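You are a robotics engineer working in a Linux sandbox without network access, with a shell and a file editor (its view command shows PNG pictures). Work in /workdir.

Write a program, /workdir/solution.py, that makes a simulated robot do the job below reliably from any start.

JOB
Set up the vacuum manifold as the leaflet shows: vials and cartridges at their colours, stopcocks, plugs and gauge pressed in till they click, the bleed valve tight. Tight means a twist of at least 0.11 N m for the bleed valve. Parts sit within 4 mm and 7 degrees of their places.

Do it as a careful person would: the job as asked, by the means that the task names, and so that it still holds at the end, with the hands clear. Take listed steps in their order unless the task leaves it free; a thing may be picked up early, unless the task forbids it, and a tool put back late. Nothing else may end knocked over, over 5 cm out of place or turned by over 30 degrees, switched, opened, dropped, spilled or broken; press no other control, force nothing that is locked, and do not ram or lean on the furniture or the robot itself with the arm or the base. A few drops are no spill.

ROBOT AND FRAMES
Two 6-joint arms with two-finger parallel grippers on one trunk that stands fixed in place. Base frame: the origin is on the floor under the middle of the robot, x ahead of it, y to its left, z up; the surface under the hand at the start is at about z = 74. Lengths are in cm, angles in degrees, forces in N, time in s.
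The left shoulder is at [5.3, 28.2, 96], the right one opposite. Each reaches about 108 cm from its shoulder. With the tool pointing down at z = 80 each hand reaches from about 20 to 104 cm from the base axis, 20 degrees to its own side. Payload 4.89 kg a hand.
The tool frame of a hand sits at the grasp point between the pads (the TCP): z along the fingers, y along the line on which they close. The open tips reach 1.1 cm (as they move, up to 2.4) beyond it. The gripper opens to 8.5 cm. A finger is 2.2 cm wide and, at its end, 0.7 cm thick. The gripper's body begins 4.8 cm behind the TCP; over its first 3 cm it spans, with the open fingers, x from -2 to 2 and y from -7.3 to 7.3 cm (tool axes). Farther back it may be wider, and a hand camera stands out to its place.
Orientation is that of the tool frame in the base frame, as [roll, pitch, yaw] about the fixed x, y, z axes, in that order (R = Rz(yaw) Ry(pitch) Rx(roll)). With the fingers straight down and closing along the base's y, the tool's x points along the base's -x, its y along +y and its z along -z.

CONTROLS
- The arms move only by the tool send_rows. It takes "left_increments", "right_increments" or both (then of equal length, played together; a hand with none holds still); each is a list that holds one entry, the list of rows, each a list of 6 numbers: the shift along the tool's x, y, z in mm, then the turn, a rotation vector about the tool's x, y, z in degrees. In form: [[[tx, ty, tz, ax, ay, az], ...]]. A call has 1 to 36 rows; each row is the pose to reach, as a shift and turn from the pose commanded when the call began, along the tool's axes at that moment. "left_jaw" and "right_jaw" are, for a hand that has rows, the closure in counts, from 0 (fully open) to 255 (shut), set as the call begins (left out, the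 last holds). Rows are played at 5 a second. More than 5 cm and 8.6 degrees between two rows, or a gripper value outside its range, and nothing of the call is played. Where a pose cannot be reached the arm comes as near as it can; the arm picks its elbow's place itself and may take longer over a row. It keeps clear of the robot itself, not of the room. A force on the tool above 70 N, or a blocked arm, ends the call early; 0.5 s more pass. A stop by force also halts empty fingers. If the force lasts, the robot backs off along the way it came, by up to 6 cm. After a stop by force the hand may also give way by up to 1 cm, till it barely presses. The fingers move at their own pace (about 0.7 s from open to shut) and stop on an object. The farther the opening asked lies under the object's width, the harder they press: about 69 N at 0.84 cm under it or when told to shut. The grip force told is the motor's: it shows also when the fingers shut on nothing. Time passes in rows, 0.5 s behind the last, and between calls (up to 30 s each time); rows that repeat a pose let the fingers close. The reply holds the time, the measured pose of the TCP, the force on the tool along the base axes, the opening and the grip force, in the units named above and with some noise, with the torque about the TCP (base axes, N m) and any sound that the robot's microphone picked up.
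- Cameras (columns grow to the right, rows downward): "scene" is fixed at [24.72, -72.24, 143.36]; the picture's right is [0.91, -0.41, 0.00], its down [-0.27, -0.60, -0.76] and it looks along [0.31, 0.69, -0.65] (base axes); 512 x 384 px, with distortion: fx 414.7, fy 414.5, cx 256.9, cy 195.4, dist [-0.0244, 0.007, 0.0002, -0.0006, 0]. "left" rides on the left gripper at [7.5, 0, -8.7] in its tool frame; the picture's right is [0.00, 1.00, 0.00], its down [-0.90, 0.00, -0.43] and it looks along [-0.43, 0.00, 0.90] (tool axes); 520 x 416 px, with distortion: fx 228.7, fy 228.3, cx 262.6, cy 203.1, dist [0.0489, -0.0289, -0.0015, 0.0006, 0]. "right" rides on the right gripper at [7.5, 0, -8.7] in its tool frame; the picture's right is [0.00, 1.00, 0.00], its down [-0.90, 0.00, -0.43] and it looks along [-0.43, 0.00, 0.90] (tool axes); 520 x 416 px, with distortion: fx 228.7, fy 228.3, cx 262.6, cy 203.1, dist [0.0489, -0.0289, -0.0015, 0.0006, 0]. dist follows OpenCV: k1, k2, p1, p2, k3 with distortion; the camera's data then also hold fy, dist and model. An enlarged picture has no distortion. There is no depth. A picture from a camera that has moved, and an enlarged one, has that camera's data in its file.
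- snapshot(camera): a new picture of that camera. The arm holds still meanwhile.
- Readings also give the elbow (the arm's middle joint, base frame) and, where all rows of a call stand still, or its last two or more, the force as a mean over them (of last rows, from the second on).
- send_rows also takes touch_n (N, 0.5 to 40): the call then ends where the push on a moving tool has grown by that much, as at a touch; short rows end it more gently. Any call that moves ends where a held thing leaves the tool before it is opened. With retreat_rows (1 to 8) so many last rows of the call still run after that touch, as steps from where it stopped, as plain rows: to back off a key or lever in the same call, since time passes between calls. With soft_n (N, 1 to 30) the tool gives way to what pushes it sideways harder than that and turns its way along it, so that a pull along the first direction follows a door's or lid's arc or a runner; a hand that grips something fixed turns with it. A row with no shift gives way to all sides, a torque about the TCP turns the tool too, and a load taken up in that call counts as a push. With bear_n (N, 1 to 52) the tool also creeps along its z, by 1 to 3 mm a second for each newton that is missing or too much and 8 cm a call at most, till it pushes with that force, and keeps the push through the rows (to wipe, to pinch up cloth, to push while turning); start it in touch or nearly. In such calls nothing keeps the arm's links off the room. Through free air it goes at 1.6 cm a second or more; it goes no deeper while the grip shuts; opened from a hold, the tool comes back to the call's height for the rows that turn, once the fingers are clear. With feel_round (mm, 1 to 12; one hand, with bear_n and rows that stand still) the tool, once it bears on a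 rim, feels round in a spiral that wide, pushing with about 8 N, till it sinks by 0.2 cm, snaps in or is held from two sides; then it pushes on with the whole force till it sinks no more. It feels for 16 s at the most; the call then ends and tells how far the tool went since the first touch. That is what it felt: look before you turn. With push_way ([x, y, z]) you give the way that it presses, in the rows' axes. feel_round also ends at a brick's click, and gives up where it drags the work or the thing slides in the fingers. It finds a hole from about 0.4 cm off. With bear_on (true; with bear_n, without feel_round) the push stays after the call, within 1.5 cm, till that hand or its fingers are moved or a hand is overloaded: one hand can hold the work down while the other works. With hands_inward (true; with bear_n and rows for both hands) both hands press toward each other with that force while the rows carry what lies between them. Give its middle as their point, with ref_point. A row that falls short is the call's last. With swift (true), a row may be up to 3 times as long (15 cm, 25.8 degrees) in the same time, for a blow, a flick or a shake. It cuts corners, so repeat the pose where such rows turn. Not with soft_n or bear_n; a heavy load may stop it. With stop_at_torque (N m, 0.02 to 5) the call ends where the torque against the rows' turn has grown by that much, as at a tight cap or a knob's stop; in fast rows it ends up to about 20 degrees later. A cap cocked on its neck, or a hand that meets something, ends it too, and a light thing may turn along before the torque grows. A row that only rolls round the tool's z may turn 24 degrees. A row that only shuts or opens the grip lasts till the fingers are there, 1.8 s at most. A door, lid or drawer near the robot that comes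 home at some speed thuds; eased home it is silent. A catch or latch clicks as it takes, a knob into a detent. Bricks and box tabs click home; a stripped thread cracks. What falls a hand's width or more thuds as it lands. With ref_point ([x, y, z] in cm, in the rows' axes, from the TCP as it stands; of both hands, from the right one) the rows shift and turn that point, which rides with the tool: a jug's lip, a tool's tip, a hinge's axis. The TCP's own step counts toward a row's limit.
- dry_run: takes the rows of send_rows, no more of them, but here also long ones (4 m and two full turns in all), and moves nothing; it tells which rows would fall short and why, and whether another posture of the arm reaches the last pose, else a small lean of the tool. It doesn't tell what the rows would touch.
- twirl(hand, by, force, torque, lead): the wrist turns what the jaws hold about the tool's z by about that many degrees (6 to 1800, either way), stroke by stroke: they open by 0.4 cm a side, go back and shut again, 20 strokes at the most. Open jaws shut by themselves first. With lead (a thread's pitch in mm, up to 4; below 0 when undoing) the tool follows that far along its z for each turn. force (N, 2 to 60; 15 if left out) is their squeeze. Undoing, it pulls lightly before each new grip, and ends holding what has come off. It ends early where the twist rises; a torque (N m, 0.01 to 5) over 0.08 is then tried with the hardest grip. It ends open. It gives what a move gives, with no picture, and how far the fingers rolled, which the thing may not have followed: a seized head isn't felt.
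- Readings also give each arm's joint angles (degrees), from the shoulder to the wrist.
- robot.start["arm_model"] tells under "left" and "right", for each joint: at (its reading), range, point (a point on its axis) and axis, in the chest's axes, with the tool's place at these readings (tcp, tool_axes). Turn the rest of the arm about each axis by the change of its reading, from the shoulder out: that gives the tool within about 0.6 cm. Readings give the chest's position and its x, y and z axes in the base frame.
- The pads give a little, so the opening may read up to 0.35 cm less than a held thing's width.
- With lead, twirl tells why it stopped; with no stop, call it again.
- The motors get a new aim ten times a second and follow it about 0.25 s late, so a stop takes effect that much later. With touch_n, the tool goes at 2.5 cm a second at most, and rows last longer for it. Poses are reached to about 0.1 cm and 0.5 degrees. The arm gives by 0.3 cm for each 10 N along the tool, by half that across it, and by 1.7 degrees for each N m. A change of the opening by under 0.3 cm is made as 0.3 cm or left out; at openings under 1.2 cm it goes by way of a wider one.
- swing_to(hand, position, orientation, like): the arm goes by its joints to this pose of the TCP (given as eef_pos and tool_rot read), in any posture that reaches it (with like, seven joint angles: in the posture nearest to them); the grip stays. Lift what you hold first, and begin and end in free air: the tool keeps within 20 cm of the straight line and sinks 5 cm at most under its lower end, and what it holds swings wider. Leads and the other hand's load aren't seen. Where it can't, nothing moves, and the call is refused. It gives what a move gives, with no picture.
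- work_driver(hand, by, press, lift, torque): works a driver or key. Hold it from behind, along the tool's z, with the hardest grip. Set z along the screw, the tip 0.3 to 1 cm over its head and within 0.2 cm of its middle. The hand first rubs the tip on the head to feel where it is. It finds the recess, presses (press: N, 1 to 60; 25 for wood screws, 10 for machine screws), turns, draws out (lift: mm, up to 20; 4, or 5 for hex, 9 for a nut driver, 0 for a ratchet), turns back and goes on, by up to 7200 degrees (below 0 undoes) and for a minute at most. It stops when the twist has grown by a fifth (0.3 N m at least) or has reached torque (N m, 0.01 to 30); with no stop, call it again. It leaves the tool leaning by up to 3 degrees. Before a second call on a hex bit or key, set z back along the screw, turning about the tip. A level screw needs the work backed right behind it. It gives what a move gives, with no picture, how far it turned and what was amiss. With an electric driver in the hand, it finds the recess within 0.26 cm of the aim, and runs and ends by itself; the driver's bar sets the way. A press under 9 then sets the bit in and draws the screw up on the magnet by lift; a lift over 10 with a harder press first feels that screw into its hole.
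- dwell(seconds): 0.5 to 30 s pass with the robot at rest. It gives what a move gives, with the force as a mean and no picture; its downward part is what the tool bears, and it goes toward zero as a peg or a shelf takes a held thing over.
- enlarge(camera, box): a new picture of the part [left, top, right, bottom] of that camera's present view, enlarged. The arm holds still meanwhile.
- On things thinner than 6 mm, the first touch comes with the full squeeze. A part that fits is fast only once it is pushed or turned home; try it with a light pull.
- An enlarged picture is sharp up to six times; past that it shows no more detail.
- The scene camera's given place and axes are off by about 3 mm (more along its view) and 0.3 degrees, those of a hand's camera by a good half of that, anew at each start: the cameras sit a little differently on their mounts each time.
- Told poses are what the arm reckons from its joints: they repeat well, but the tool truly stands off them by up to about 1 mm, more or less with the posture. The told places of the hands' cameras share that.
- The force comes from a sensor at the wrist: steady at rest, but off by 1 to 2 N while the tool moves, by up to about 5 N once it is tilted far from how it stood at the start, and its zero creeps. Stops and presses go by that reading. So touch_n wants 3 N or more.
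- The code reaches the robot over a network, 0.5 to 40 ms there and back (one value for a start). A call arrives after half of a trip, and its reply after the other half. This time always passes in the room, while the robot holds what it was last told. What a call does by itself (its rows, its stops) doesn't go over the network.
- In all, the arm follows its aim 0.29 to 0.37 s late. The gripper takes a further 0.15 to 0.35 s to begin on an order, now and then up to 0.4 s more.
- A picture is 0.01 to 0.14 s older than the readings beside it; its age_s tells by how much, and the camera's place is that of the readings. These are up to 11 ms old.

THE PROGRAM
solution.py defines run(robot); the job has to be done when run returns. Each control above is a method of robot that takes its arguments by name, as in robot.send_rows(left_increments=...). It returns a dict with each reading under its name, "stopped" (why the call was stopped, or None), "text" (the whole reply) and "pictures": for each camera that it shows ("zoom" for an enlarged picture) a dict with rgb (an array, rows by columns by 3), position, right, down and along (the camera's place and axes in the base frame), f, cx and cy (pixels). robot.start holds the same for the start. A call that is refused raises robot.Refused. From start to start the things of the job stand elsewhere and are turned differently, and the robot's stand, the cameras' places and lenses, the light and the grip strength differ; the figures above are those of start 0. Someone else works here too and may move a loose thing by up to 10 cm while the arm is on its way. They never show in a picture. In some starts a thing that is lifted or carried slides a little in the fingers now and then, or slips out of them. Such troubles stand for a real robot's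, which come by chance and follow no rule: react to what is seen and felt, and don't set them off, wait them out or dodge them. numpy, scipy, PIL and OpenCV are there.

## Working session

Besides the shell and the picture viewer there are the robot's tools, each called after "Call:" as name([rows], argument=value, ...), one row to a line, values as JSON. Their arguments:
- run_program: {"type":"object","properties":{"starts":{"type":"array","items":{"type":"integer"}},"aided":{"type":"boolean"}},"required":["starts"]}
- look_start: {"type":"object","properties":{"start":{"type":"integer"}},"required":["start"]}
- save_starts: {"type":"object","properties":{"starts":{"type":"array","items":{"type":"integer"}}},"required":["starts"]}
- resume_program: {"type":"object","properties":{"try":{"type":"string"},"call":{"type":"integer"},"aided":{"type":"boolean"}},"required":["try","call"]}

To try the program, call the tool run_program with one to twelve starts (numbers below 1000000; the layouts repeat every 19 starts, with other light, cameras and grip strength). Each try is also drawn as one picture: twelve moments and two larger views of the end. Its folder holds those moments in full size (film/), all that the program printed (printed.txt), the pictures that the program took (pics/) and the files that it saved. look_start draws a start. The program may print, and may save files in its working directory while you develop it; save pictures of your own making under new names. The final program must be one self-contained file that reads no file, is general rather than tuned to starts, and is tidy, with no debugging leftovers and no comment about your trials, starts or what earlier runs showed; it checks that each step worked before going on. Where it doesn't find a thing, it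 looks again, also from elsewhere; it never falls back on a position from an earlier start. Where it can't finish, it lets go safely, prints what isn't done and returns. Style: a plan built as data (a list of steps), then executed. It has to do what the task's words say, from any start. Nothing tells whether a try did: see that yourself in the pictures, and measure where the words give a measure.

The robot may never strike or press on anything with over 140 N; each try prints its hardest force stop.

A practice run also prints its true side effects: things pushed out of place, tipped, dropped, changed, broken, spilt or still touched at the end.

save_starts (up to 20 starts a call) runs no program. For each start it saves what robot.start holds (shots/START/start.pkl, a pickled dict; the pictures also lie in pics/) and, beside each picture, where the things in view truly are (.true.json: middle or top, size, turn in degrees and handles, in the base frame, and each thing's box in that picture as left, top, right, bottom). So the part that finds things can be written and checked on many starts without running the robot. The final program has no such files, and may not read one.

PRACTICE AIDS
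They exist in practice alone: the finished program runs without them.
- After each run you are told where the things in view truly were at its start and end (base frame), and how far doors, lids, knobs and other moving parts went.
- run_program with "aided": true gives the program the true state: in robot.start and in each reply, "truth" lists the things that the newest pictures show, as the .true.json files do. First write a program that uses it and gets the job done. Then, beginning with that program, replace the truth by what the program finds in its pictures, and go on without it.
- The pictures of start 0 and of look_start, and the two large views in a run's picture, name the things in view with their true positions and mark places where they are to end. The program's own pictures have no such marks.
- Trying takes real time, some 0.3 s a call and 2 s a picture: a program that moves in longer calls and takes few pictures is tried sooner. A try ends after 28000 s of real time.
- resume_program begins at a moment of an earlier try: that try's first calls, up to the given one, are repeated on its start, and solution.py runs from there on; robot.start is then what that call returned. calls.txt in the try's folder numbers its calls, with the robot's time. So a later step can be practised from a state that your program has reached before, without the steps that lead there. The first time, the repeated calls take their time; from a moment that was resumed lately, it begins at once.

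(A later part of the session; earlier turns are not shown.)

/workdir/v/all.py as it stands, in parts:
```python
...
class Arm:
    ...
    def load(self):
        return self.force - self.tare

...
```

```bash
cd /workdir && cat src/e_*.py src/f_*.py src/g_*.py
```

```text
# --------------------------------------------------- what is on the table

RACKS = ("vial rack", "cartridge rack", "stopcock rack", "plug rack", "gauge rack")
LARGE = ("lid", "carrier")
PARTS = {"valve": 1, "stopcock": 4, "plug": 2, **{f"{c} {kind}": 1 for kind in ("vial", "cartridge") for c in COLOURS},
         "gauge": 1, "lid": 1, "carrier": 1}


def slack_of(thing):
    if thing.shape.reach > 5:
        return (1.0, 1.0, 0.15, 0.5, 0.5, 20)
    return UPRIGHT if abs(thing.axis[2]) > 0.999 else FREE


def read_strip(tank, views):
    """Where each colour is on the strip, as a place along the tank."""
    points = tank.pose([[-4.6, y, PLATE_TOP] for y in SLOTS])
    votes = {colour: np.zeros(4) for colour in COLOURS}
    for view, colour in itertools.product(views, COLOURS):
        at = view.project(points)
        votes[colour] += sample(view.map(colour), at) * view.shows(at) * ~tank.hides(points, view.eye, -0.04)
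    order = max(itertools.permutations(COLOURS), key=lambda order: sum(votes[c][k] for k, c in enumerate(order)))
    return dict(zip(order, SLOTS))


class Bench:
    """The arms, and where things are: the fixed and the placed ones, and the parts that are still loose."""

    def __init__(self, robot):
        self.robot = robot
        self.arms = {side: Arm(robot, side) for side in ("right", "left")}
        self.fixed, self.loose, self.wanted = [], [], dict(PARTS)
        self.placed, self.last_seen, self.holes = {}, {}, []
        self.strip = self.area = self.taken_from = None

    def things(self, *but):
        return [thing for thing in self.fixed + self.loose if thing not in but]

    def named(self, name):
        return [thing for thing in self.fixed if thing.name == name]

    def missing(self):
        counts = {name: count - sum(t.name == name for t in self.loose) for name, count in self.wanted.items()}
        return {name: count for name, count in counts.items() if count > 0}

    def settle(self, part, label):
        """Notes that a part is at its place."""
        if part.name in LARGE and part.pose.R[:, 0] @ self.named("tank")[0].pose.R[:, 0] < 0:
            part.pose = part.pose @ Pose(turn(Z, 180))
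        self.wanted[part.name] -= 1
        self.placed[label] = part
        self.loose.remove(part)
        self.fixed.append(part)

    def doubt(self, label):
        """Counts a placed part as loose again, so that it is looked at anew."""
        if part := self.placed.pop(label, None):
            self.wanted[part.name] += 1
            part.looked_at_by = None
            self.fixed.remove(part)
            self.loose.append(part)

    def arms_for(self, point):
        """The arms, the handier one for this place first."""
        return sorted(self.arms.values(), key=lambda arm: -arm.sign * (point[1] + 10 * arm.sign * (not arm.parked)))

    def park(self, arm):
        if not arm.parked:
            arm.travel(arm.parking, self.things(), pace=4.8)

    def use(self, arm):
        """Gives an arm the table to itself."""
        for other in self.arms.values():
            if other is not arm:
                self.park(other)
        return arm

    def sweep(self, arm, height, offset=0):
        """Views from above of an arm's half of the table."""
        views = []
        for row, y in enumerate((48, 28, 8)):
            for x in (42, 56, 70, 83)[::-1 if row % 2 else 1]:
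                pose = Pose(DOWN, (x + offset, (y + offset) * arm.sign, TABLE + height))
                if arm.chain.solve(pose) is not None and arm.room(pose, self.things(), arm.gap) > 2:
                    arm.travel(pose, self.things(), pace=4.8)
                    views.append(arm.look())
        return views

    def survey(self):
        """The first look at everything."""
        self.fixed, self.loose, views = [], [], []
        for arm in self.arms.values():
            self.use(arm).travel(Pose(DOWN, (56, 40 * arm.sign, 104)), ())
            arm.calibrate()
            raw = self.sweep(arm, 30.5)
            grey = np.median(np.vstack([view.raw[::8, ::8].reshape(-1, 3) for view in raw]), axis=0)
            arm.balance = grey.mean() / grey
            views += [view.balanced(arm.balance) for view in raw]
        for offset in (7, -6):
            self.fixed += find_large(["tank"], views)
            if self.fixed:
                break
            views = [view for arm in self.arms.values() for view in self.sweep(self.use(arm), 31, offset)]
        if not self.fixed:
            raise Trouble("the tank isn't seen")
        self.strip = read_strip(self.fixed[0], views)
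        self.fixed += find_leaflet(self.fixed[0], views)
        self.search(views, LARGE)
        self.fixed += find_large(RACKS, views, self.things())
        self.search(views, PARTS)
        self.area = cv2.convexHull(np.float32([thing.pose.p[:2] for thing in self.things()]))
        return True

    def search(self, views, names):
        """Looks in the views for those of the named parts that are missing."""
        wanted = {name: count for name, count in self.missing().items() if name in names}
        if large := [name for name in LARGE if wanted.pop(name, 0)]:
            self.loose += find_large(large, views, self.things())
        if wanted:
            self.loose += find_small(wanted, views, self.things(), self.holes)

    def views_of(self, arm, point, half, count=3):
        """Close views of a place from several sides, enlarged to show so many cm round it."""
        views, things = [], self.things()
        for x, y in ((-2, 9), (-11, 0), (-2, -9), (-12, 10), (-12, -10), (5, 0), (-19, 4), (-19, -6)):
            for height in (14, 20, 27):
                z = max(TABLE + height, point[2] + height - 4, point[2] + 1.5 * half - 7)
                pose = Pose(DOWN, (point[0] + x + 7.5, point[1] + y * arm.sign, z))
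                if len(views) < count and arm.reach(pose, things) is not None and arm.room(pose, things, arm.gap) > 2.5:
                    arm.travel(pose, things)
                    views.append(arm.look_at(point, half))
                    break
        return views

    def refit(self, arm, things, views):
        """Fits those of the things anew that the views show well; gives the ones that aren't there any more."""
        gone = []
        for thing in things:
            showing = [view for view in views if view.shows(view.project(thing.middle), 25) or thing.shape.reach > 5]
            if len(showing) >= 2:
                again = fit(thing, showing, self.things(thing), slack_of(thing))
                if again.match > 0.4:
                    thing.pose, thing.match, thing.looked_at_by = again.pose, again.match, arm
                elif again.seen > 3 * thing.shape.reach and not thing.fast:
                    gone.append(thing)
        return gone

    def measure(self, arm, base, point):
        """Measures with an arm's own camera where a base is, and the others of its kind."""
        views = self.views_of(arm, point, 11)
        self.refit(arm, [thing for thing in self.fixed if thing.kind == base.kind], views)

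    def study(self, part):
        """Takes a close look at a loose part and at those around it."""
        arm = self.use(self.arms_for(part.middle)[0])
        views = self.views_of(arm, part.middle, max(10, part.shape.reach))
        near = [thing for thing in self.loose if thing is part or thing.shape.reach < 5 and thing.distance(part.middle[None])[0] < 9]
        part.looked_at_by = arm
        gone = self.refit(arm, near, views)
        for thing in gone:
            self.loose.remove(thing)
            self.last_seen[thing.name] = thing.middle
        self.search(views, [thing.name for thing in gone])

    def look_round(self):
        """Looks for the parts that have gone, round where they were last seen."""
        while self.last_seen:
            name, place = self.last_seen.popitem()
            if name in self.missing():
                arm = self.use(self.arms_for(place)[0])
                self.search(self.views_of(arm, np.r_[place[:2], TABLE + 3], 19, 5), [name])

    def look_everywhere(self, name):
        for height, offset in ((30, 6), (24, -5)):
            for arm in self.arms_for(self.fixed[0].middle):
                if not any(thing.name == name for thing in self.loose):
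                    self.search(self.sweep(self.use(arm), height, offset), [name])

    def find(self, name):
        """The loose parts of a name, after a close look at each."""
        for _ in range(9):
            self.look_round()
            self.look_everywhere(name)
            parts = [thing for thing in self.loose if thing.name == name]
            unsure = [part for part in parts if not part.looked_at_by]
            if not unsure:
                break
            self.study(unsure[0])
        if unsure or not parts:
            raise Trouble(f"no {name} is found")
        return parts


# ------------------------------------------------------- choosing a grasp

ANY_TURN = range(0, 360, 15)
SLANTS = (0, *(sign * slant for slant in (30, 42, 54, 66, 78, 90, 110, 130, 150) for sign in (1, -1)), 180)

# width: where the pads grip; widest: what they must pass; depths: of a grip along the axis, from the top;
# levels: of a slanted grip, from the tip; squeeze: how far under the width the jaws are sent.
Hold = namedtuple("Hold", "width widest depths levels squeeze")
HOLDS = {
    "valve": Hold(2.58, 2.58, (1.15,), (2.4,), OPEN),
    "gauge": Hold(4.18, 4.18, (1.7, 1.2), (3.4,), OPEN),
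    "carrier": Hold(1.36, 1.36, (2.0,), (), OPEN),
    "lid": Hold(1.7, 1.7, (2.1,), (), OPEN),
    "vial": Hold(1.74, 1.78, (1.4, 1.0), (6.3,), 0.4),
    "plug": Hold(1.38, 1.38, (1.2,), (2.4, 2.7), OPEN),
    "stopcock": Hold(1.3, 1.3, (1.4, 0.55), (3.4, 3.9), OPEN),
    "cartridge": Hold(1.56, 2.02, (1.6,), (5.4, 4.4), 0.4),
}
Grasp = namedtuple("Grasp", "pose width widest opening squeeze cost")
# entry: how far above the goal the part meets the base that takes it; final: whether it is to stay there.
Goal = namedtuple("Goal", "pose entry base final cost", defaults=(0.0, None, False, 0.0))
Pick = namedtuple("Pick", "arm part grasp exit goal release cost")


def grasps(part, slants):
    """Ways to hold a part, as poses of the tool in the part's frame; a slant is the angle of the fingers to its axis."""
    hold, top = HOLDS[part.kind], part.shape.high[2]
    up = part.pose.R.T @ Z
    standing = abs(up[2]) > 0.97
    first = -heading(part.pose.R[:, 0]) * np.sign(up[2]) if standing else heading(up)
    rolls = first + np.array(ANY_TURN if abs(up[2]) > 0.7 else (0, 180))
    for slant, roll in itertools.product(slants, rolls):
        R = turn(Z, roll) @ turn(Y, slant) @ DOWN
        tilt = angle(R[:, 2], -up)
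        if tilt > 58:
            continue
        width, centre = hold.width if slant else hold.widest, np.zeros(3)
        if part.kind == "stopcock" and slant:
            lever = max(1.23 * abs(R[0, 1]) + 0.26 * abs(R[1, 1]), width / 2)
            width, centre = lever + width / 2, R[:, 1] * np.sign(R[0, 1]) * (lever - width / 2) / 2
        tip = tip_at(width)
        if slant == 0:
            anchors = [(top - depth, Z * tip, 0.1 * k) for k, depth in enumerate(hold.depths)]
        elif slant == 180:
            anchors = [(level + 0.7, Z * tip, 0) for level in hold.levels[:1]]
        else:
            outward = R.T @ turn(Z, roll) @ X * np.sign(slant)
            corner = Z * tip - X * 1.1 * np.clip(3 * outward[0], -1, 1)
            bites = [hold.width / 2 * share - 0.11 for share in ((1.2,) if standing else (1, 0.75))]
            anchors = [(level, corner + outward * min(bite, 1.2), 0.15 * k + 0.3 * j)
                       for k, level in enumerate(hold.levels) for j, bite in enumerate(bites)]
        for level, anchor, cost in anchors:
            pose, widest = Pose(R, centre + Z * level - R @ anchor), max(width, hold.widest)
            cost += 0.004 * max(tilt, min(abs(slant), 180 - abs(slant))) + 0.2 * (slant < 0)
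            if hand_shape(round(width, 1)).distance(pose.local(part.shape.hull)).min() > -0.1:
                yield from (Grasp(pose, width, widest, widest + spare, hold.squeeze, cost + 0.25 * (spare < 1)) for spare in (1.3, 0.7))


def pinches(part):
    """Ways to pinch a lying part across any of its widths, well enough to move it into the clear."""
    points = part.pose(part.shape.skin(0.12))
    level = part.middle[2]
    for yaw, tilt, lean in itertools.product(ANY_TURN, (0, 25, -25), (0, 15, -15)):
        R = turn(Z, heading(part.axis) + yaw) @ turn(Y, tilt) @ turn(X, lean) @ DOWN
        local = (points - part.middle) @ R
        for aside, lift in itertools.product(np.arange(-3, 3.1, 0.5), (0.12, 0.5)):
            sink = (level - TABLE - lift + aside * R[2, 0] - 1.1 * abs(R[2, 0])) / -R[2, 2] - 1.5 * abs(R[2, 1])
            between = local[(np.abs(local[:, 0] - aside) < 1.1) & (local[:, 2] < sink)]
            if len(between) < 20:
                continue
            low, high = between[:, 1].min(), between[:, 1].max()
            a, b = between[between[:, 1] < low + 0.03], between[between[:, 1] > high - 0.03]
            skew = np.linalg.norm(np.maximum(0, np.maximum(a.min(0) - b.max(0), b.min(0) - a.max(0))[::2])) / (high - low)
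            edge = min(min(1.1 - np.abs(side[:, 0] - aside).min(), sink - side[:, 2].min()) for side in (a, b))
            width, beside = high - low, np.ptp(local[np.abs(local[:, 0] - aside) < 1.35, 1])
            if skew < 0.4 and edge > 0.14 and beside < width + 0.2 < OPEN - 0.3:
                pose = Pose(R, part.middle + R @ (aside, (low + high) / 2, sink - tip_at(width)))
                for spare in (1.1, 0.5):
                    yield Grasp(part.pose.inverse() @ pose, width, width, min(width + spare, OPEN), HOLDS[part.kind].squeeze,
                                0.5 + 2 * skew + 1.5 * max(0.5 - edge, 0) + 0.005 * (abs(tilt) + 2 * abs(lean)) + 0.4 * (spare < 1))


def backed(pose, distance):
    return pose.moved(-pose.R[:, 2] * distance)


def ease(arm, pose, gap, things, least=0.1):
    """The cost of the hand going to a pose along its fingers: high where it is tight, None where it can't."""
    points = hand_shape(round(gap, 1)).hull
    heights = pose(points)[:, 2] - TABLE
    if heights.min() < 0.04 or heights[points[:, 2] < -2].min() < 0.6:
        return None
    room = 0.7
    for distance in (0, 1, 2.5, 4.5):
        room = min(room, arm.room(backed(pose, distance), things, gap, far=0.7))
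        if room < least:
            return None
    joints = arm.reach(pose, things)
    if joints is None or arm.reach(backed(pose, 5).moved(4 * Z), things) is None:
        return None
    return 2 * (0.7 - room) + 0.002 * abs(joints[-1])


def way_out(arm, part, grasp, things):
    """The shifts by which a held part comes free, or None."""
    pose, hull = part.pose @ grasp.pose, part.pose(part.shape.hull)
    snug = clearance(hull, things, 0.15) - 0.06
    along = part.axis * [1, 1, 0]
    across = np.cross(Z, along)
    ways = [[]] + [[0.15 * Z + shift * length] for length in (1.2, 2.5, 4) for shift in (along, across, -across, -along)]
    for way in ways:
        corners = [np.zeros(3), *way, (way[-1] if way else 0) + Z * 4]
        shifts = np.vstack([np.linspace(a, b, 7)[1:] for a, b in zip(corners, corners[1:])])
        if all(clearance(hull + s, things, 0.2) > snug and arm.room(pose.moved(s), things, grasp.width, far=0.2) > 0.08 for s in shifts):
            return corners[1:]
    return None


def feasible(arm, part, candidates, things, spread=9.0):
    """Those of the grasps that the arm can make where the part is, with their whole cost, the best first."""
    options, least = [], 9.0
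    for grasp in sorted(candidates, key=lambda grasp: grasp.cost):
        if grasp.cost > least + spread:
            break
        pose = part.pose @ grasp.pose
        cost = ease(arm, pose, grasp.opening, things)
        if cost is not None:
            tried = sum(distance < 0.4 and degrees < 10 for distance, degrees in map(pose.apart, arm.tried))
            options.append(grasp._replace(cost=grasp.cost + cost + 0.6 * tried))
            least = min(least, options[-1].cost)
    return sorted(options, key=lambda grasp: grasp.cost)


def best_goal(arm, grasp, goals, things, known):
    """The cost, the goal and the opening to let go with, for the goal that suits a grasp best; or None."""
    best = None
    goals = sorted(goals, key=lambda goal: goal.cost - 0.01 * np.trace(DOWN @ goal.pose.R @ grasp.pose.R))
    for goal, spare in itertools.product(goals, (0.5, 0)):
        pose, release = goal.pose @ grasp.pose, grasp.widest + 0.45 + spare
        cost = goal.cost + 0.2 * (not spare) + 0.005 * max(angle(pose.R[:, 2], -Z) - 45, 0)
        if best and cost + 0.12 > best[0]:
            continue
        key = (*np.round(pose.p * 8), *np.round(pose.R.ravel() * 8), round(release, 1))
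        if key not in known:
            known[key] = ease(arm, pose, release, things)
        if known[key] is not None and (not best or cost + known[key] < best[0]):
            best = cost + known[key], goal, release
    return best


def plan_pick(arm, part, options, goals, things):
    """The best way to take a part with one of the grasps and to put it at one of the goals; or None."""
    best, known = None, {}
    for grasp in options:
        if best and grasp.cost >= best.cost - 0.12:
            break
        end = best_goal(arm, grasp, goals, things, known)
        if end and (not best or grasp.cost + end[0] < best.cost):
            way = way_out(arm, part, grasp, things)
            best = Pick(arm, part, grasp, way, end[1], end[2], grasp.cost + end[0]) if way else best
    return best


# --------------------------------------------------------- choosing a move

EASY = 1.6


def seat_goals(bench, step):
    """The place of a step, with each turn that the part may have there; the one that it should have comes first."""
    base = bench.named(step.base)[0]
    return sorted((Goal(base.pose @ Pose(turn(Z, yaw), step.seat), step.entry, base, True, cost)
                   for yaw, cost in step.turns.items()), key=lambda goal: goal.cost)


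def rack_goals(bench, part):
    """The free holes of the part's own rack."""
    goals = []
    for rack in bench.named(rack_of(part.name)):
        for hole in rack.shape.holes:
            foot = rack.pose([*hole.at, rack_floor(part.name)])
            if not any(overlap(part.at(Pose(p=foot)), other) for other in bench.loose):
                goals += [Goal(Pose(turn(Z, yaw), foot), hole.z - rack_floor(part.name), rack, cost=1.0) for yaw in ANY_TURN]
    return goals


def clear_spots(bench, arm, part):
    """Places on the table with room around them, the roomiest and nearest first."""
    things = bench.things(part)
    places = np.array([[x, y * arm.sign, TABLE + 1.5] for x in range(36, 84, 3) for y in range(-6, 52, 3)], float)
    places = places[[cv2.pointPolygonTest(bench.area, tuple(place[:2]), True) > 2 for place in places]]
    room = np.min([thing.distance(places) for thing in things], axis=0)
    worth = np.minimum(room, 9) - 0.04 * np.linalg.norm(places - part.middle, axis=1)
    spots = []
    for k in np.argsort(-worth):
        if room[k] > part.shape.reach + 1 and all(np.linalg.norm(places[k] - spot) > 8 for spot in spots):
            spots.append(places[k])
    return spots[:3]


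def lying_goals(part, spot, yaw):
    """The part on its side at a spot, its head toward yaw: as it is rolled now, and rolled otherwise."""
    level = part.axis * [1, 1, 0] if abs(part.axis[2]) < 0.999 else X
    R = turn(Z, yaw - heading(level)) @ swing(part.axis, level) @ part.pose.R
    goals = []
    for roll in ANY_TURN:
        pose = Pose(R @ turn(Z, roll), spot - R @ (Z * part.shape.middle))
        goals.append(Goal(pose.moved(Z * (TABLE - pose(part.shape.hull)[:, 2].min())), cost=0.004 * abs(wrap(roll))))
    return goals


def straight_move(bench, arm, part, step, things):
    """A way to bring the part to its place with one grasp, or None."""
    return plan_pick(arm, part, feasible(arm, part, grasps(part, step.slants), things), seat_goals(bench, step), things)


def move_to_rack(bench, arm, part, things):
    return plan_pick(arm, part, feasible(arm, part, grasps(part, SLANTS), things), rack_goals(bench, part), things)


def move_aside(bench, arm, part, suits):
    """A way to lay the part down in the clear, in a pose that suits what is to come; or None."""
    things = bench.things(part)
    options = feasible(arm, part, grasps(part, SLANTS), things)
    if abs(part.axis[2]) < 0.7:
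        options = sorted(options + feasible(arm, part, pinches(part), things, 0.0), key=lambda grasp: grasp.cost)
    if any(way_out(arm, part, grasp, things) for grasp in options):
        for spot, yaw in itertools.product(clear_spots(bench, arm, part), (135, 180, 90, -135, 45, -90, 0, -45)):
            goals = lying_goals(part, spot, yaw * arm.sign)
            if suits(part.at(goals[0].pose), things) and (pick := plan_pick(arm, part, options, goals, things)):
                return pick
    return None


def detour(bench, arm, part, step):
    """A way to stand the part in its rack, or to lay it down elsewhere, so that it can be grasped better; or None."""
    def seated(laid, things):
        onward = straight_move(bench, arm, laid, step, things)
        return onward and onward.cost < EASY

    def racked(laid, things):
        return move_to_rack(bench, arm, laid, things)

    if part.name in LARGE:
        return None
    return (step.slants != (0,) and move_aside(bench, arm, part, seated)
            or racked(part, bench.things(part)) or move_aside(bench, arm, part, racked))


def plan_move(bench, step, parts):
    """The next move toward a step: straight to its place, or by a detour, or of a part that is in the way."""
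    for rank in (0, 1):
        pairs = [(bench.arms_for(part.middle)[rank], part) for part in parts]
        picks = []
        for arm, part in sorted(pairs, key=lambda pair: -pair[1].axis[2]):
            if all(pick.cost > 0.6 for pick in picks) and (pick := straight_move(bench, arm, part, step, bench.things(part))):
                picks.append(pick)
        best = min(picks, key=lambda pick: pick.cost, default=None)
        if best and best.cost < EASY:
            return best
        for arm, part in pairs:
            if pick := detour(bench, arm, part, step):
                picks.append(pick._replace(cost=pick.cost + 0.6))
                if pick.cost < EASY:
                    break
        if picks:
            return min(picks, key=lambda pick: pick.cost)
    for part in parts:
        for other in sorted(bench.loose, key=lambda thing: thing.distance(part.middle[None])[0])[1:3]:
            if other.name not in LARGE and np.linalg.norm(other.middle - part.middle) < 8:
                if pick := move_aside(bench, bench.arms_for(other.middle)[0], other, lambda laid, things: True):
                    return pick
    raise Trouble(f"there is no way to take the {step.part}")
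```

```bash
cd /workdir && cat src/h_*.py src/i_*.py dbg.py
```

```text
# ------------------------------------------------------------------ skills

TIGHT, FIRM = 0.11, 52
PROBES = [np.zeros(3)] + [turn(Z, yaw) @ X * radius for radius, step in ((0.24, 60), (0.45, 40)) for yaw in range(0, 360, step)]


def proud(arm, pose):
    """How far the held part stands above this pose."""
    return arm.part.pose.p[2] - pose.p[2]


def check_hold(arm):
    """Measures how the held part sits in the fingers, where it may have slid or tipped."""
    held = arm.part
    view = arm.look_at(held.middle, min(held.shape.reach * 1.2, 9))
    view.blocks.pop()
    across = arm.pose.R[:, 1]
    frame = np.c_[unit(np.cross(across, held.axis)), across, held.axis]
    pivot = Z * held.pose.local(arm.pose(1.6 * Z))[2]

    def fitted(thing, loose):
        slack = (0.07 * loose, 0.05, 0.25 * loose, 0.4, 2.5 * loose, 4 * loose)
        return fit(thing, [view], (), slack, (0.3, 0.2, 0.12, 0.08, 0.05, 0.04), frame, pivot)

    found = fitted(held, 1)
    if found.match < 0.6:
        shifts = grid((0.6, 0.1), (0, 1), (1.4, 0.1)) @ frame.T
        tipped = [held.at(held.pose.turned(turn(across, tip), held.pose(pivot))) for tip in range(-24, 25, 4)]
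        scores = np.array([slide(thing, [view], shifts, gap=0.08) for thing in tipped])
        tip, shift = np.unravel_index(scores.argmax(), scores.shape)
        slid = fitted(held.at(tipped[tip].pose.moved(shifts[shift])), 2)
        note("slid?", arm, view, found, slid)
        if slid.match > max(found.match + 0.2, 0.65) and slid.match * slid.seen > 1.3 * found.match * found.seen:
            found = slid
    note("hold", arm, view, held, found)
    if found.match > 0.4:
        arm.held = found.at(arm.pose.inverse() @ found.pose)


def last_look(bench, arm, part):
    """Makes sure that a part is still there, and corrects its place across the line of sight."""
    view = arm.look_at(part.middle, min(part.shape.reach + 1.5, 9))
    near, far = (fit(part, [view], bench.things(part), (0.3, 0.3, 0.05, 0.5, 0.5, 1.5), (*first, 0.15, 0.1, 0.06),
                     swing(Z, view.eye - part.middle)) for first in ((0.2,), (0.5, 0.3)))
    again = far if far.match > near.match + 0.15 else near
    note("last", arm, view, part, again)
    if again.match < 0.35:
        raise Trouble(f"the {part.name} is no longer where it was")
    part.pose = again.pose


def close_on(bench, arm, part, grasp):
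    """Grips a part."""
    arm.travel(backed(part.pose @ grasp.pose, 5), bench.things(), gap=grasp.opening)
    arm.tried.append(part.pose @ grasp.pose)
    last_look(bench, arm, part)
    pose = part.pose @ grasp.pose
    arm.move(backed(pose, 3), pace=1.5)
    arm.follow([pose], pace=0.3, touch_n=8)
    if arm.pose.apart(pose)[0] > 0.4:
        raise Trouble(f"the fingers met something on their way to the {part.name}")
    arm.grip(max(grasp.width - grasp.squeeze, 0))
    state(arm, "grip")
    if arm.squeeze < 8 or not -0.55 < arm.gap - grasp.width < 0.5:
        raise Trouble(f"the fingers missed the {part.name}")


def take(bench, pick):
    arm, part = pick.arm, pick.part
    close_on(bench, arm, part, pick.grasp)
    bench.loose.remove(part)
    bench.taken_from = part.pose.moved(pick.exit[-1] * [1, 1, 0])
    held = arm.pose.inverse() @ part.pose
    arm.held = part.at(held.moved(Y * (pick.grasp.pose.inverse().p - held.p)))
    arm.move(*[arm.pose.moved(shift) for shift in pick.exit], pace=1.0)


def withdraw(arm, opening):
    arm.grip(opening)
    arm.move(backed(arm.pose, 1.5), backed(arm.pose, 4), pace=1.0)


def let_go(bench, arm, opening, fast=False):
    """Opens the fingers and draws them back; gives the part as it was left."""
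    part, arm.held = arm.part, None
    part.fast = fast
    bench.loose.append(part)
    withdraw(arm, opening)
    return part


def hover(bench, arm, goal):
    """Carries the held part over its goal; gives the pose that it is to have, as the camera sees both from there."""
    arm.travel(arm.holding(goal.pose.moved(Z * (goal.entry + 2.2))), bench.things())
    check_hold(arm)
    pose, part = goal.pose, arm.part
    if goal.base and part.name not in LARGE:
        view = arm.look_at(pose(Z * goal.entry), 9)
        base = fit(goal.base, [view], bench.things(goal.base), (0.15, 0.15, 0.06, 0.1, 0.1, 0.4), (0.3, 0.2, 0.12, 0.08, 0.06))
        note("aim", arm, view, goal.base, base)
        if base.match > 0.4:
            pose = base.pose @ goal.base.pose.inverse() @ pose
    if not (goal.final and part.kind in ("stopcock", *LARGE)):
        pose = Pose(swing(part.axis, pose.R[:, 2]) @ part.pose.R, pose.p)
    if goal.final and arm.room(arm.holding(pose), bench.things(), arm.gap) < -0.05:
        raise Trouble(f"the {part.name} has slid too far in the fingers")
    arm.move(arm.holding(pose.moved(Z * (goal.entry + 1.8))), pace=1.0)
    arm.tare, arm.clicked = arm.force, False
    return pose


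def touch_down(arm, pose):
    """Goes over a pose of the tool, and down toward it till something bears."""
    depth = arm.pose.p[2] - pose.p[2]
    if arm.pose.apart(pose.moved(Z * depth))[0] > 0.1:
        arm.move(pose.moved(Z * depth), pace=1.0)
    arm.follow([pose], pace=0.15 if depth < 5 else 0.3, touch_n=4)


def press(arm, most, depth):
    """Pushes straight down, giving way to the sides, till something clicks, bears so much or turns in the fingers."""
    lowest, gap = arm.pose.p[2] - depth, arm.gap
    for _ in range(40):
        if arm.clicked or arm.load[2] > most - 1 or arm.pose.p[2] < lowest or abs(arm.gap - gap) > 0.25:
            break
        arm.lean(min(max(arm.load[2], 0) + 9, most + 3))
    state(arm, "press %d" % _)


def relax(arm):
    """Takes the push and the side forces off what is under the tool."""
    for _ in range(6):
        if np.linalg.norm(arm.load - Z) < 2:
            break
        arm.lean(1 + 0.15 * max(arm.load[2], 0))
    state(arm, "relax")


def is_caught(arm):
    """Whether something keeps the held part from moving to either side."""
    across = unit(arm.pose.R[:, 1] * [1, 1, 0])
    for way in (across, -across):
        for _ in range(7):
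            arm.send([arm.pose.moved(0.12 * way)] * 2)
            if arm.load @ way < -5:
                break
        else:
            return False
        state(arm, "caught %d" % _)
    relax(arm)
    return True


def landings(arm, pose):
    """Lowers the held part till it bears, each time a little beside the last; yields how far it is above the pose."""
    for shift in PROBES:
        touch_down(arm, arm.holding(pose.moved(shift - Z)))
        state(arm, "touch %.2f" % proud(arm, pose))
        yield proud(arm, pose)
        relax(arm)
        arm.move(arm.pose.moved(Z * 0.6), pace=1.0)
    raise Trouble(f"the {arm.held.name} doesn't find its place")


def set_down(bench, arm, goal):
    """Sets the held part down at its goal."""
    pose = hover(bench, arm, goal)
    for height in landings(arm, pose):
        press(arm, 6, height + 1)
        if not goal.entry or proud(arm, pose) < min(goal.entry * 0.6, 1.5):
            relax(arm)
            return False


def press_in(bench, arm, goal):
    """Presses the held part into its port; tells whether it clicked."""
    pose = hover(bench, arm, goal)
    for height in landings(arm, pose):
        press(arm, 20, goal.entry + 0.7)
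        if arm.clicked or proud(arm, pose) < height - 0.12:
            press(arm, FIRM, goal.entry + 0.5 - (height - proud(arm, pose)))
            relax(arm)
            if not (arm.clicked or is_caught(arm)):
                raise Trouble(f"the {arm.held.name} gave way in the fingers")
            return arm.clicked


def tamp(bench, arm, part):
    """Presses on a part that stands in its port with the shut fingertips; tells whether it clicked."""
    top, things = part.pose(Z * part.shape.high[2]), bench.things(part)
    poses = [Pose(turn(Z, yaw) @ DOWN, top + Z * tip_at(0)) for yaw in (0, 45, -45, 90, -90)]
    pose = max(poses, key=lambda pose: arm.room(pose.moved(-Z), things, 0, far=1.0))
    arm.travel(pose.moved(Z * 2), bench.things(), gap=0)
    arm.tare, arm.clicked = arm.force, False
    touch_down(arm, pose.moved(-Z * 0.8))
    state(arm, "tamp")
    press(arm, FIRM + 4, 2.2)
    relax(arm)
    arm.move(arm.pose.moved(Z * 3), pace=1.5)
    return arm.clicked


def grip_in_place(bench, arm, part, pose):
    """Grips a part from above where it stands, so that it can be turned to this pose; gives the opening to let go with."""
    things = bench.things(part)
    pick = plan_pick(arm, part, feasible(arm, part, grasps(part, (0,)), things), [Goal(pose)], things)
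    if not pick:
        raise Trouble(f"there is no way to turn the {part.name}")
    close_on(bench, arm, part, pick.grasp)
    return pick.release


def turn_in_place(bench, arm, part, pose):
    """Turns a part in its port to the heading of this pose."""
    opening = grip_in_place(bench, arm, part, pose)
    way, start = wrap(heading(pose.R[:, 0]) - heading(part.pose.R[:, 0])), arm.pose
    arm.follow([start.turned(turn(Z, way * share), part.pose.p) for share in np.linspace(0, 1, int(abs(way) / 4) + 3)], stop_at_torque=0.4)
    part.pose = part.pose.turned(turn(Z, heading(arm.pose.R @ start.R.T @ X)), part.pose.p)
    state(arm, "turn %.1f %s" % (way, arm.torque))
    withdraw(arm, opening)


def twist(arm, torque):
    """Turns what is between the fingers a little farther, with the hardest grip; tells whether it bears this torque."""
    if arm.joints[-1] > 120:
        arm.move(arm.pose @ Pose(turn(Z, -45)))
    arm.grip(0)
    reply = arm.send([arm.pose @ Pose(turn(Z, roll)) for roll in range(1, 31)], stop_at_torque=torque)
    state(arm, "twist %s" % arm.torque)
    return bool(reply["stopped"])


def tighten(arm):
    """Turns the valve that is between the fingers in its thread; tells whether it got tight."""
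    for _ in range(6):
        reply = arm.read(arm.robot.twirl(hand=arm.side, by=1800, force=25, torque=1.5 * TIGHT, lead=0.8))
        state(arm, "twirl")
        if reply["stopped"] and twist(arm, 1.2 * TIGHT):
            return True
    return False


def screw_in(bench, arm, goal):
    """Sets the held part on its thread and, if it is held from above, screws it in; tells whether it is tight."""
    pose = hover(bench, arm, goal)
    next(landings(arm, pose))
    arm.send([arm.pose] * 5, bear_n=8, feel_round=3, push_way=(-Z @ arm.pose.R).tolist())
    relax(arm)
    if angle(arm.pose.R[:, 2], -Z) > 8:
        return False
    part, arm.held = arm.held, None
    tight = tighten(arm)
    arm.held = part
    return tight


# ---------------------------------------------------------------- the plan

# seat: the part's place on the base; entry: how deep it goes in; turns: those it may have about its axis, with their cost;
# slants: of the fingers to its axis; skill: puts the held part at its place;
# finish: does what is still to do there, or tells that nothing is.
Step = namedtuple("Step", "label part base seat entry turns slants skill finish")


def build_plan(strip):
    """The leaflet's steps, for the places that the colours have on the strip. A step that comes again is a check."""
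    straight, slanted = (0,), [slant for slant in SLANTS if abs(slant) <= 90]
    any_way, lengthwise = dict.fromkeys(ANY_TURN, 0), {0: 0, 180: 0}
    handle_to_strip = {yaw: 0.15 * (yaw != 180) + 0.001 * abs(yaw - 180) for yaw in ANY_TURN}
    colours = sorted(COLOURS, key=strip.get)
    cartridges = [Step(f"{c} cartridge", f"{c} cartridge", "lid", (0, strip[c], LID_PORT + 1.7), 0.97,
                       any_way, slanted, set_down, rests) for c in colours]
    return [
        Step("bleed valve", "valve", "tank", VALVE_PORT - Z * 0.75, 0.75, any_way, slanted, screw_in, is_tight),
        Step("gauge", "gauge", "tank", GAUGE_PORT - Z * 1.45, 1.45, any_way, slanted, press_in, is_home),
        Step("carrier", "carrier", "tank", Z * PLATE_TOP, TANK_TOP - PLATE_TOP, lengthwise, straight, set_down, rests),
        *[Step(f"{c} vial", f"{c} vial", "carrier", (0, strip[c], 0.68), CARRIER_TOP - 0.68,
               any_way, straight, set_down, rests) for c in colours],
        Step("lid", "lid", "tank", Z * (TANK_TOP - 0.72), 0.72, lengthwise, straight, set_down, rests),
        *[Step(f"{side} plug", "plug", "lid", (0, y, LID_PORT - 1.1), 1.1,
               any_way, slanted, press_in, is_home) for side, y in zip(("right", "left"), END_SLOTS)],
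        *[Step(f"stopcock at {c}", "stopcock", "lid", (0, strip[c], LID_PORT - 2.03), 2.03,
               handle_to_strip, slanted, press_in, is_home) for c in colours],
        *cartridges,
        *cartridges,
    ]


def offsets(part, goal):
    """How far a part is from a goal: aside, above it, tilted, and turned."""
    off = part.pose.p - goal.pose.p
    return np.linalg.norm(off[:2]), off[2], angle(part.axis, Z), abs(wrap(heading(part.pose.R[:, 0]) - heading(goal.pose.R[:, 0])))


def sits_at(step, part, goal):
    """Whether a part rests at its place, or stands in the port there."""
    aside, above, tilt, turned = offsets(part, goal)
    if step.finish is rests:
        return aside < 0.35 and above < 0.35 and tilt < 6 and (part.name not in LARGE or min(turned, 180 - turned) < 3)
    return part.fast or aside < 0.45 and above < step.entry + 0.1 and tilt < 15


def rests(bench, part, goal):
    return True


def is_tight(bench, part, goal):
    if part.fast and offsets(part, goal)[1] < 0.35:
        return True
    arm = bench.use(part.looked_at_by)
    opening = grip_in_place(bench, arm, part, part.pose)
    part.fast = tighten(arm)
    withdraw(arm, opening)
    confirm(bench, arm, part, goal)
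    return False


def is_home(bench, part, goal):
    arm = bench.use(part.looked_at_by)
    if not part.fast:
        part.fast = tamp(bench, arm, part) or offsets(part, goal)[1] < 0.2
    elif part.kind == "stopcock" and offsets(part, goal)[3] > 3.5:
        turn_in_place(bench, arm, part, Pose(goal.pose.R, part.pose.p))
    else:
        return True
    confirm(bench, arm, part, goal)
    return False


def confirm(bench, arm, part, goal):
    """Measures how a part that was let go sits at its goal, and where the lid has got to."""
    part.looked_at_by = None
    views, others = bench.views_of(arm, part.middle, max(part.shape.reach, 7), 2), bench.things(part)
    seated = Pose(swing(part.axis, Z) @ part.pose.R, goal.pose.p)
    fitted = [fit(part.at(pose), views, others, (0.3, 0.3, 0.3, 2, 2, 10)) for pose in (part.pose, seated)]
    if part.name not in LARGE and (part.kind == "stopcock" or max(thing.match for thing in fitted) < 0.6):
        fitted += standing(part.name, goal.pose.p, 0.4 if part.fast else goal.entry, views, others)
    seen = max(fitted, key=lambda thing: thing.score)
    note("confirm", arm, views[0], part.at(goal.pose), seen)
    if seen.match > 0.45:
        part.pose, part.looked_at_by = seen.pose, arm
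    if goal.base.name == "lid":
        bench.refit(arm, [goal.base], views)
    print("     off", seen.pose.p - goal.pose.p, "tilt %.1f yaw %.1f" % offsets(seen, goal)[2:])


def attempt(bench, step):
    """Makes one move toward a step, or tells that the step is done."""
    bench.holes = [(step.part, seat_goals(bench, step)[0].pose.p, step.entry)]
    parts = bench.find(step.part)
    goal = seat_goals(bench, step)[0]
    for part in parts:
        if sits_at(step, part, goal):
            done = step.finish(bench, part, goal)
            if done:
                bench.settle(part, step.label)
            return done
    pick = plan_move(bench, step, parts)
    arm, goal = bench.use(pick.arm), pick.goal
    if goal.base and goal.base.looked_at_by is not arm:
        before = goal.base.pose
        bench.measure(arm, goal.base, goal.pose.p)
        goal = goal._replace(pose=goal.base.pose @ before.inverse() @ goal.pose)
    describe(pick)
    take(bench, pick)
    fast = (step.skill if goal.final else set_down)(bench, arm, goal)
    part = let_go(bench, arm, pick.release, fast)
    if goal.final:
        confirm(bench, arm, part, goal)
    return False


def carry_back(bench, arm):
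    if arm.held:
        arm.follow([arm.pose.moved(Z * 3)], pace=0.5, touch_n=10)
        hover(bench, arm, Goal(bench.taken_from, 1.5))


def put_down(bench, arm):
    if arm.held:
        touch_down(arm, arm.pose.moved(Z * (TABLE - 1 - arm.part.pose(arm.held.shape.hull)[:, 2].min())))
        let_go(bench, arm, min(arm.gap + 0.8, OPEN))


def back_off(bench, arm):
    if arm.held:
        arm.dropped, arm.held = arm.part, None
    if arm.squeeze > 5 and arm.gap > 0.25:
        arm.grip(min(arm.gap + 0.8, OPEN))
    if arm.pose.p[2] < TABLE + 26:
        arm.follow([backed(arm.pose, 3), backed(arm.pose, 3).moved(3 * Z)], pace=0.5, touch_n=15)


def recover(bench):
    """Frees the hands after trouble: what is still held is put back where it came from, and all is to be measured anew."""
    for arm, measure in itertools.product(bench.arms.values(), (carry_back, put_down, back_off)):
        try:
            measure(bench, arm)
        except (Trouble, bench.robot.Refused) as trouble:
            print(f"  {trouble}")
        if arm.dropped:
            bench.last_seen[arm.dropped.name], arm.dropped = arm.dropped.middle, None
    for thing in bench.things():
        thing.looked_at_by = None


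def persist(bench, action, *arguments):
    """Repeats an action till it tells that it is done, and recovers from trouble; tells whether it got done."""
    troubles = 0
    for _ in range(16):
        try:
            if action(bench, *arguments):
                return True
        except (Trouble, bench.robot.Refused) as trouble:
            print(f"  {trouble}")
            recover(bench)
            troubles += 1
            if troubles == 6:
                break
    return False


def clear_away(bench):
    for arm in bench.arms.values():
        bench.park(arm)
    return True


def run(robot):
    bench = Bench(robot)
    if not persist(bench, Bench.survey):
        print("Not done: the manifold isn't found, so nothing is set up.")
        return
    plan = build_plan(bench.strip)
    for step in plan:
        print("Check:" if step.label in bench.placed else "Step:", step.label)
        bench.doubt(step.label)
        if not persist(bench, attempt, step):
            break
    persist(bench, clear_away)
    left = [label for label in dict.fromkeys(step.label for step in plan) if label not in bench.placed]
    print("Not done: " + ", ".join(left) if left else "The manifold is set up.")


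# ---- dev only
np.set_printoptions(precision=2,suppress=True,linewidth=200)
import pickle,os,re,time
BENCH=[]; _bi=Bench.__init__
def _init(self,robot): BENCH.append(self); _bi(self,robot)
Bench.__init__=_init
_n=[0]; VERB=[True]; TRUTH=[]
def _crop(view,things,size=360):
    s=size/view.size[0]; im=cv2.resize(view.raw[:,:,::-1],None,fx=s,fy=s,interpolation=cv2.INTER_AREA); im=(255*(im/255.)**.8).astype(np.uint8)
    for t,c in zip(things,((0,255,255),(255,0,255))):
        for a in view.outline(t)[1]: cv2.circle(im,tuple(np.round(((a+.5)*s-.5)*16).astype(int)),12,c,-1,cv2.LINE_AA,4)
    return im
def note(tag,arm,view,a,b):
    _n[0]+=1; d=arm.pose.R.T@(b.pose.p-a.pose.p); r=arm.pose.R.T@Rotation.from_matrix(b.pose.R@a.pose.R.T).as_rotvec(degrees=True)
    tr=[t for t in TRUTH if np.linalg.norm(b.middle-t['centre'])<1.5 and b.kind in t['name']]
    print(f' [{_n[0]}] {tag} {b.name} m{b.match:.2f} tip shift',d,'turn',r.round(1),('err %s tilt %.0f/%s'%(b.middle-tr[0]['centre'],angle(b.axis,Z),tr[0]['tilt'])+(' yaw %.0f/%.0f'%(heading(b.pose.R[:,0]),wrap(tr[0].get('yaw')-90)) if b.kind=='stopcock' else '')) if tr else '')
    pk=lambda t:(t.name,t.pose.R,t.pose.p)
    with open('notes.pkl','ab') as f: pickle.dump(dict(n=_n[0],tag=tag,pic={k:view.picture[k] for k in('f','cx','cy','position')},cam=(view.camera.R,view.camera.p),bal=view.balance,tool=(arm.pose.R,arm.pose.p),gap=arm.gap,a=pk(a),b=pk(b),truth=list(TRUTH),things=[pk(t) for t in BENCH[0].things()]),f)
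    im=_crop(view,[a,b]); cv2.putText(im,f'{_n[0]} {tag}',(4,16),0,.55,(0,255,0),1); cv2.imwrite(f'n{_n[0]:03d}.png',im)
_STD=tuple(f'{s}_{k}' for s in('left','right') for k in('eef_pos','tool_rot','ft_force','wrist_torque','finger_gap','grasp_force','joint angles','elbow','mean force'))+('clock','chest','left joints','right joints')
_read=Arm.read
def read(self,reply):
    _read(self,reply)
    extra=[l.replace("the force on the tool changed by as much as was asked; the commanded pose now lies on the row's line, as far along as the tool got",'TOUCH') for l in reply['text'].split('\n') if l.strip() and not l.startswith(_STD)]
    if extra or VERB[0]==2: print('   t%.0f'%reply['clock'],self.side[0],self.pose.p,'F',self.force.round(1),'gap %.2f/%.0fN'%(self.gap,reply[self.side+'_grasp_force']),'|',' / '.join(extra)[:300])
    return reply
Arm.read=read
def picture(self,box):
    r=self.robot.enlarge(camera=self.side,box=[int(v) for v in box]); TRUTH[:]=r.get('truth') or []
    return r['pictures']['zoom']
Arm.picture=picture
def state(arm,tag=''):
    print('   ',tag,('tip %s'%(arm.pose@arm.held.pose).p) if arm.held else 'tcp %s'%arm.pose.p,'L',arm.load.round(1),'gap %.2f/%.0f'%(arm.gap,arm.squeeze))
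def show(bench):
    for t in bench.things(): print('  ',t.name,t.middle,'tilt %.0f m%.2f'%(angle(t.axis,Z),t.match))

def describe(p):
    t=p.part.pose@p.grasp.pose; g=p.goal.pose@p.grasp.pose
    print('  >',p.arm.side,p.part.name,p.part.middle,'tilt %.0f ->'%angle(p.part.axis,Z),'SEAT' if p.goal.final else 'REST %s'%p.goal.pose.p,'c%.1f slant %.0f handtilt %.0f>%.0f ex%d'%(p.cost,angle(p.grasp.pose.R[:,2],-Z),angle(t.R[:,2],-Z),angle(g.R[:,2],-Z),len(p.exit)),flush=True)

def START():
    m=re.search(r'start(\d+)',os.getcwd()); return int(m.group(1)) if m else -1
_plan=build_plan; SUB={}
def build_plan(strip):
    print(os.getcwd(),strip); show(BENCH[0])
    return [s for s in _plan(strip) if s.part.split()[-1] in SUB.get(START(),(s.part.split()[-1],))]
_rec=recover; _nr=[0]
def recover(bench):
    _nr[0]+=1; print('!! RECOVER',_nr[0],flush=True)
    if _nr[0]>6: raise SystemExit
    _rec(bench)
_pm=plan_move
def plan_move(*a):
    t=time.process_time(); p=_pm(*a); t=time.process_time()-t
    if t>5: print('   plan %.0fs'%t)
    return p
```

```bash
cd /workdir && cat x3.py && python3 - <<'E'
import pickle,collections,re
d=pickle.load(open('runs/015_start14/dry.pkl','rb'))
c=collections.Counter(re.sub(r'[-\d.]+','#',t) for R,p,t in d)
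for k,v in c.most_common(): print(v,k[:400])
E
```

```text
def run(robot):
    bench=Bench(robot); arm=bench.arms['right']; rng=np.random.default_rng(1)
    bench.use(arm).travel(Pose(DOWN,(56,-15,98)),())
    data=[]
    while len(data)<700:
        P=Pose(turn(Z,rng.uniform(-180,180))@turn(Y,rng.uniform(-20,90))@DOWN,(rng.uniform(30,58),rng.uniform(-45,25),rng.choice([76.5,76.5,80,90])))
        if arm.reach(P,()) is None: continue
        L=arm.chain.links(arm.chain.solve(P))
        if L[:,0].min()>30 and rng.random()<.8: continue
        s=arm.pose.inverse()@P
        r=robot.dry_run(right_increments=[[np.r_[10*s.p,Rotation.from_matrix(s.R).as_rotvec(degrees=True)].tolist()]])
        data.append((P.R,P.p,r['text']))
        if len(data)<3: print({k:v for k,v in r.items()})
    pickle.dump(data,open('dry.pkl','wb'))
642 every row is in reach
38 right hand would fall short: row # (row #: joint # at its end (# is at the shoulder); short by # cm and # degrees; another posture of the arm reaches the last pose)
10 right hand would fall short: row # (row #: the arm would meet the robot's body; short by # cm and # degrees; no clear posture reaches the last pose from here; it does with the tool turned by [#, #, #] degrees about the base axes)
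4 right hand would fall short: row # (row #: the arm would meet the other arm; short by # cm and # degrees; no clear posture reaches the last pose from here; it does with the tool turned by [#, #, #] degrees about the base axes)
2 right hand would fall short: row # (row #: the arm would meet the robot's body; short by # cm and # degrees; another posture of the arm reaches the last pose)
2 right hand would fall short: row # (row #: joint # at its end (# is at the shoulder); short by # cm and # degrees; no clear posture reaches the last pose from here; it does with the tool turned by [#, #, #] degrees about the base axes)
2 right hand would fall short: row # (row #: the arm would meet the other arm; short by # cm and # degrees; no clear posture reaches the last pose from here)
```

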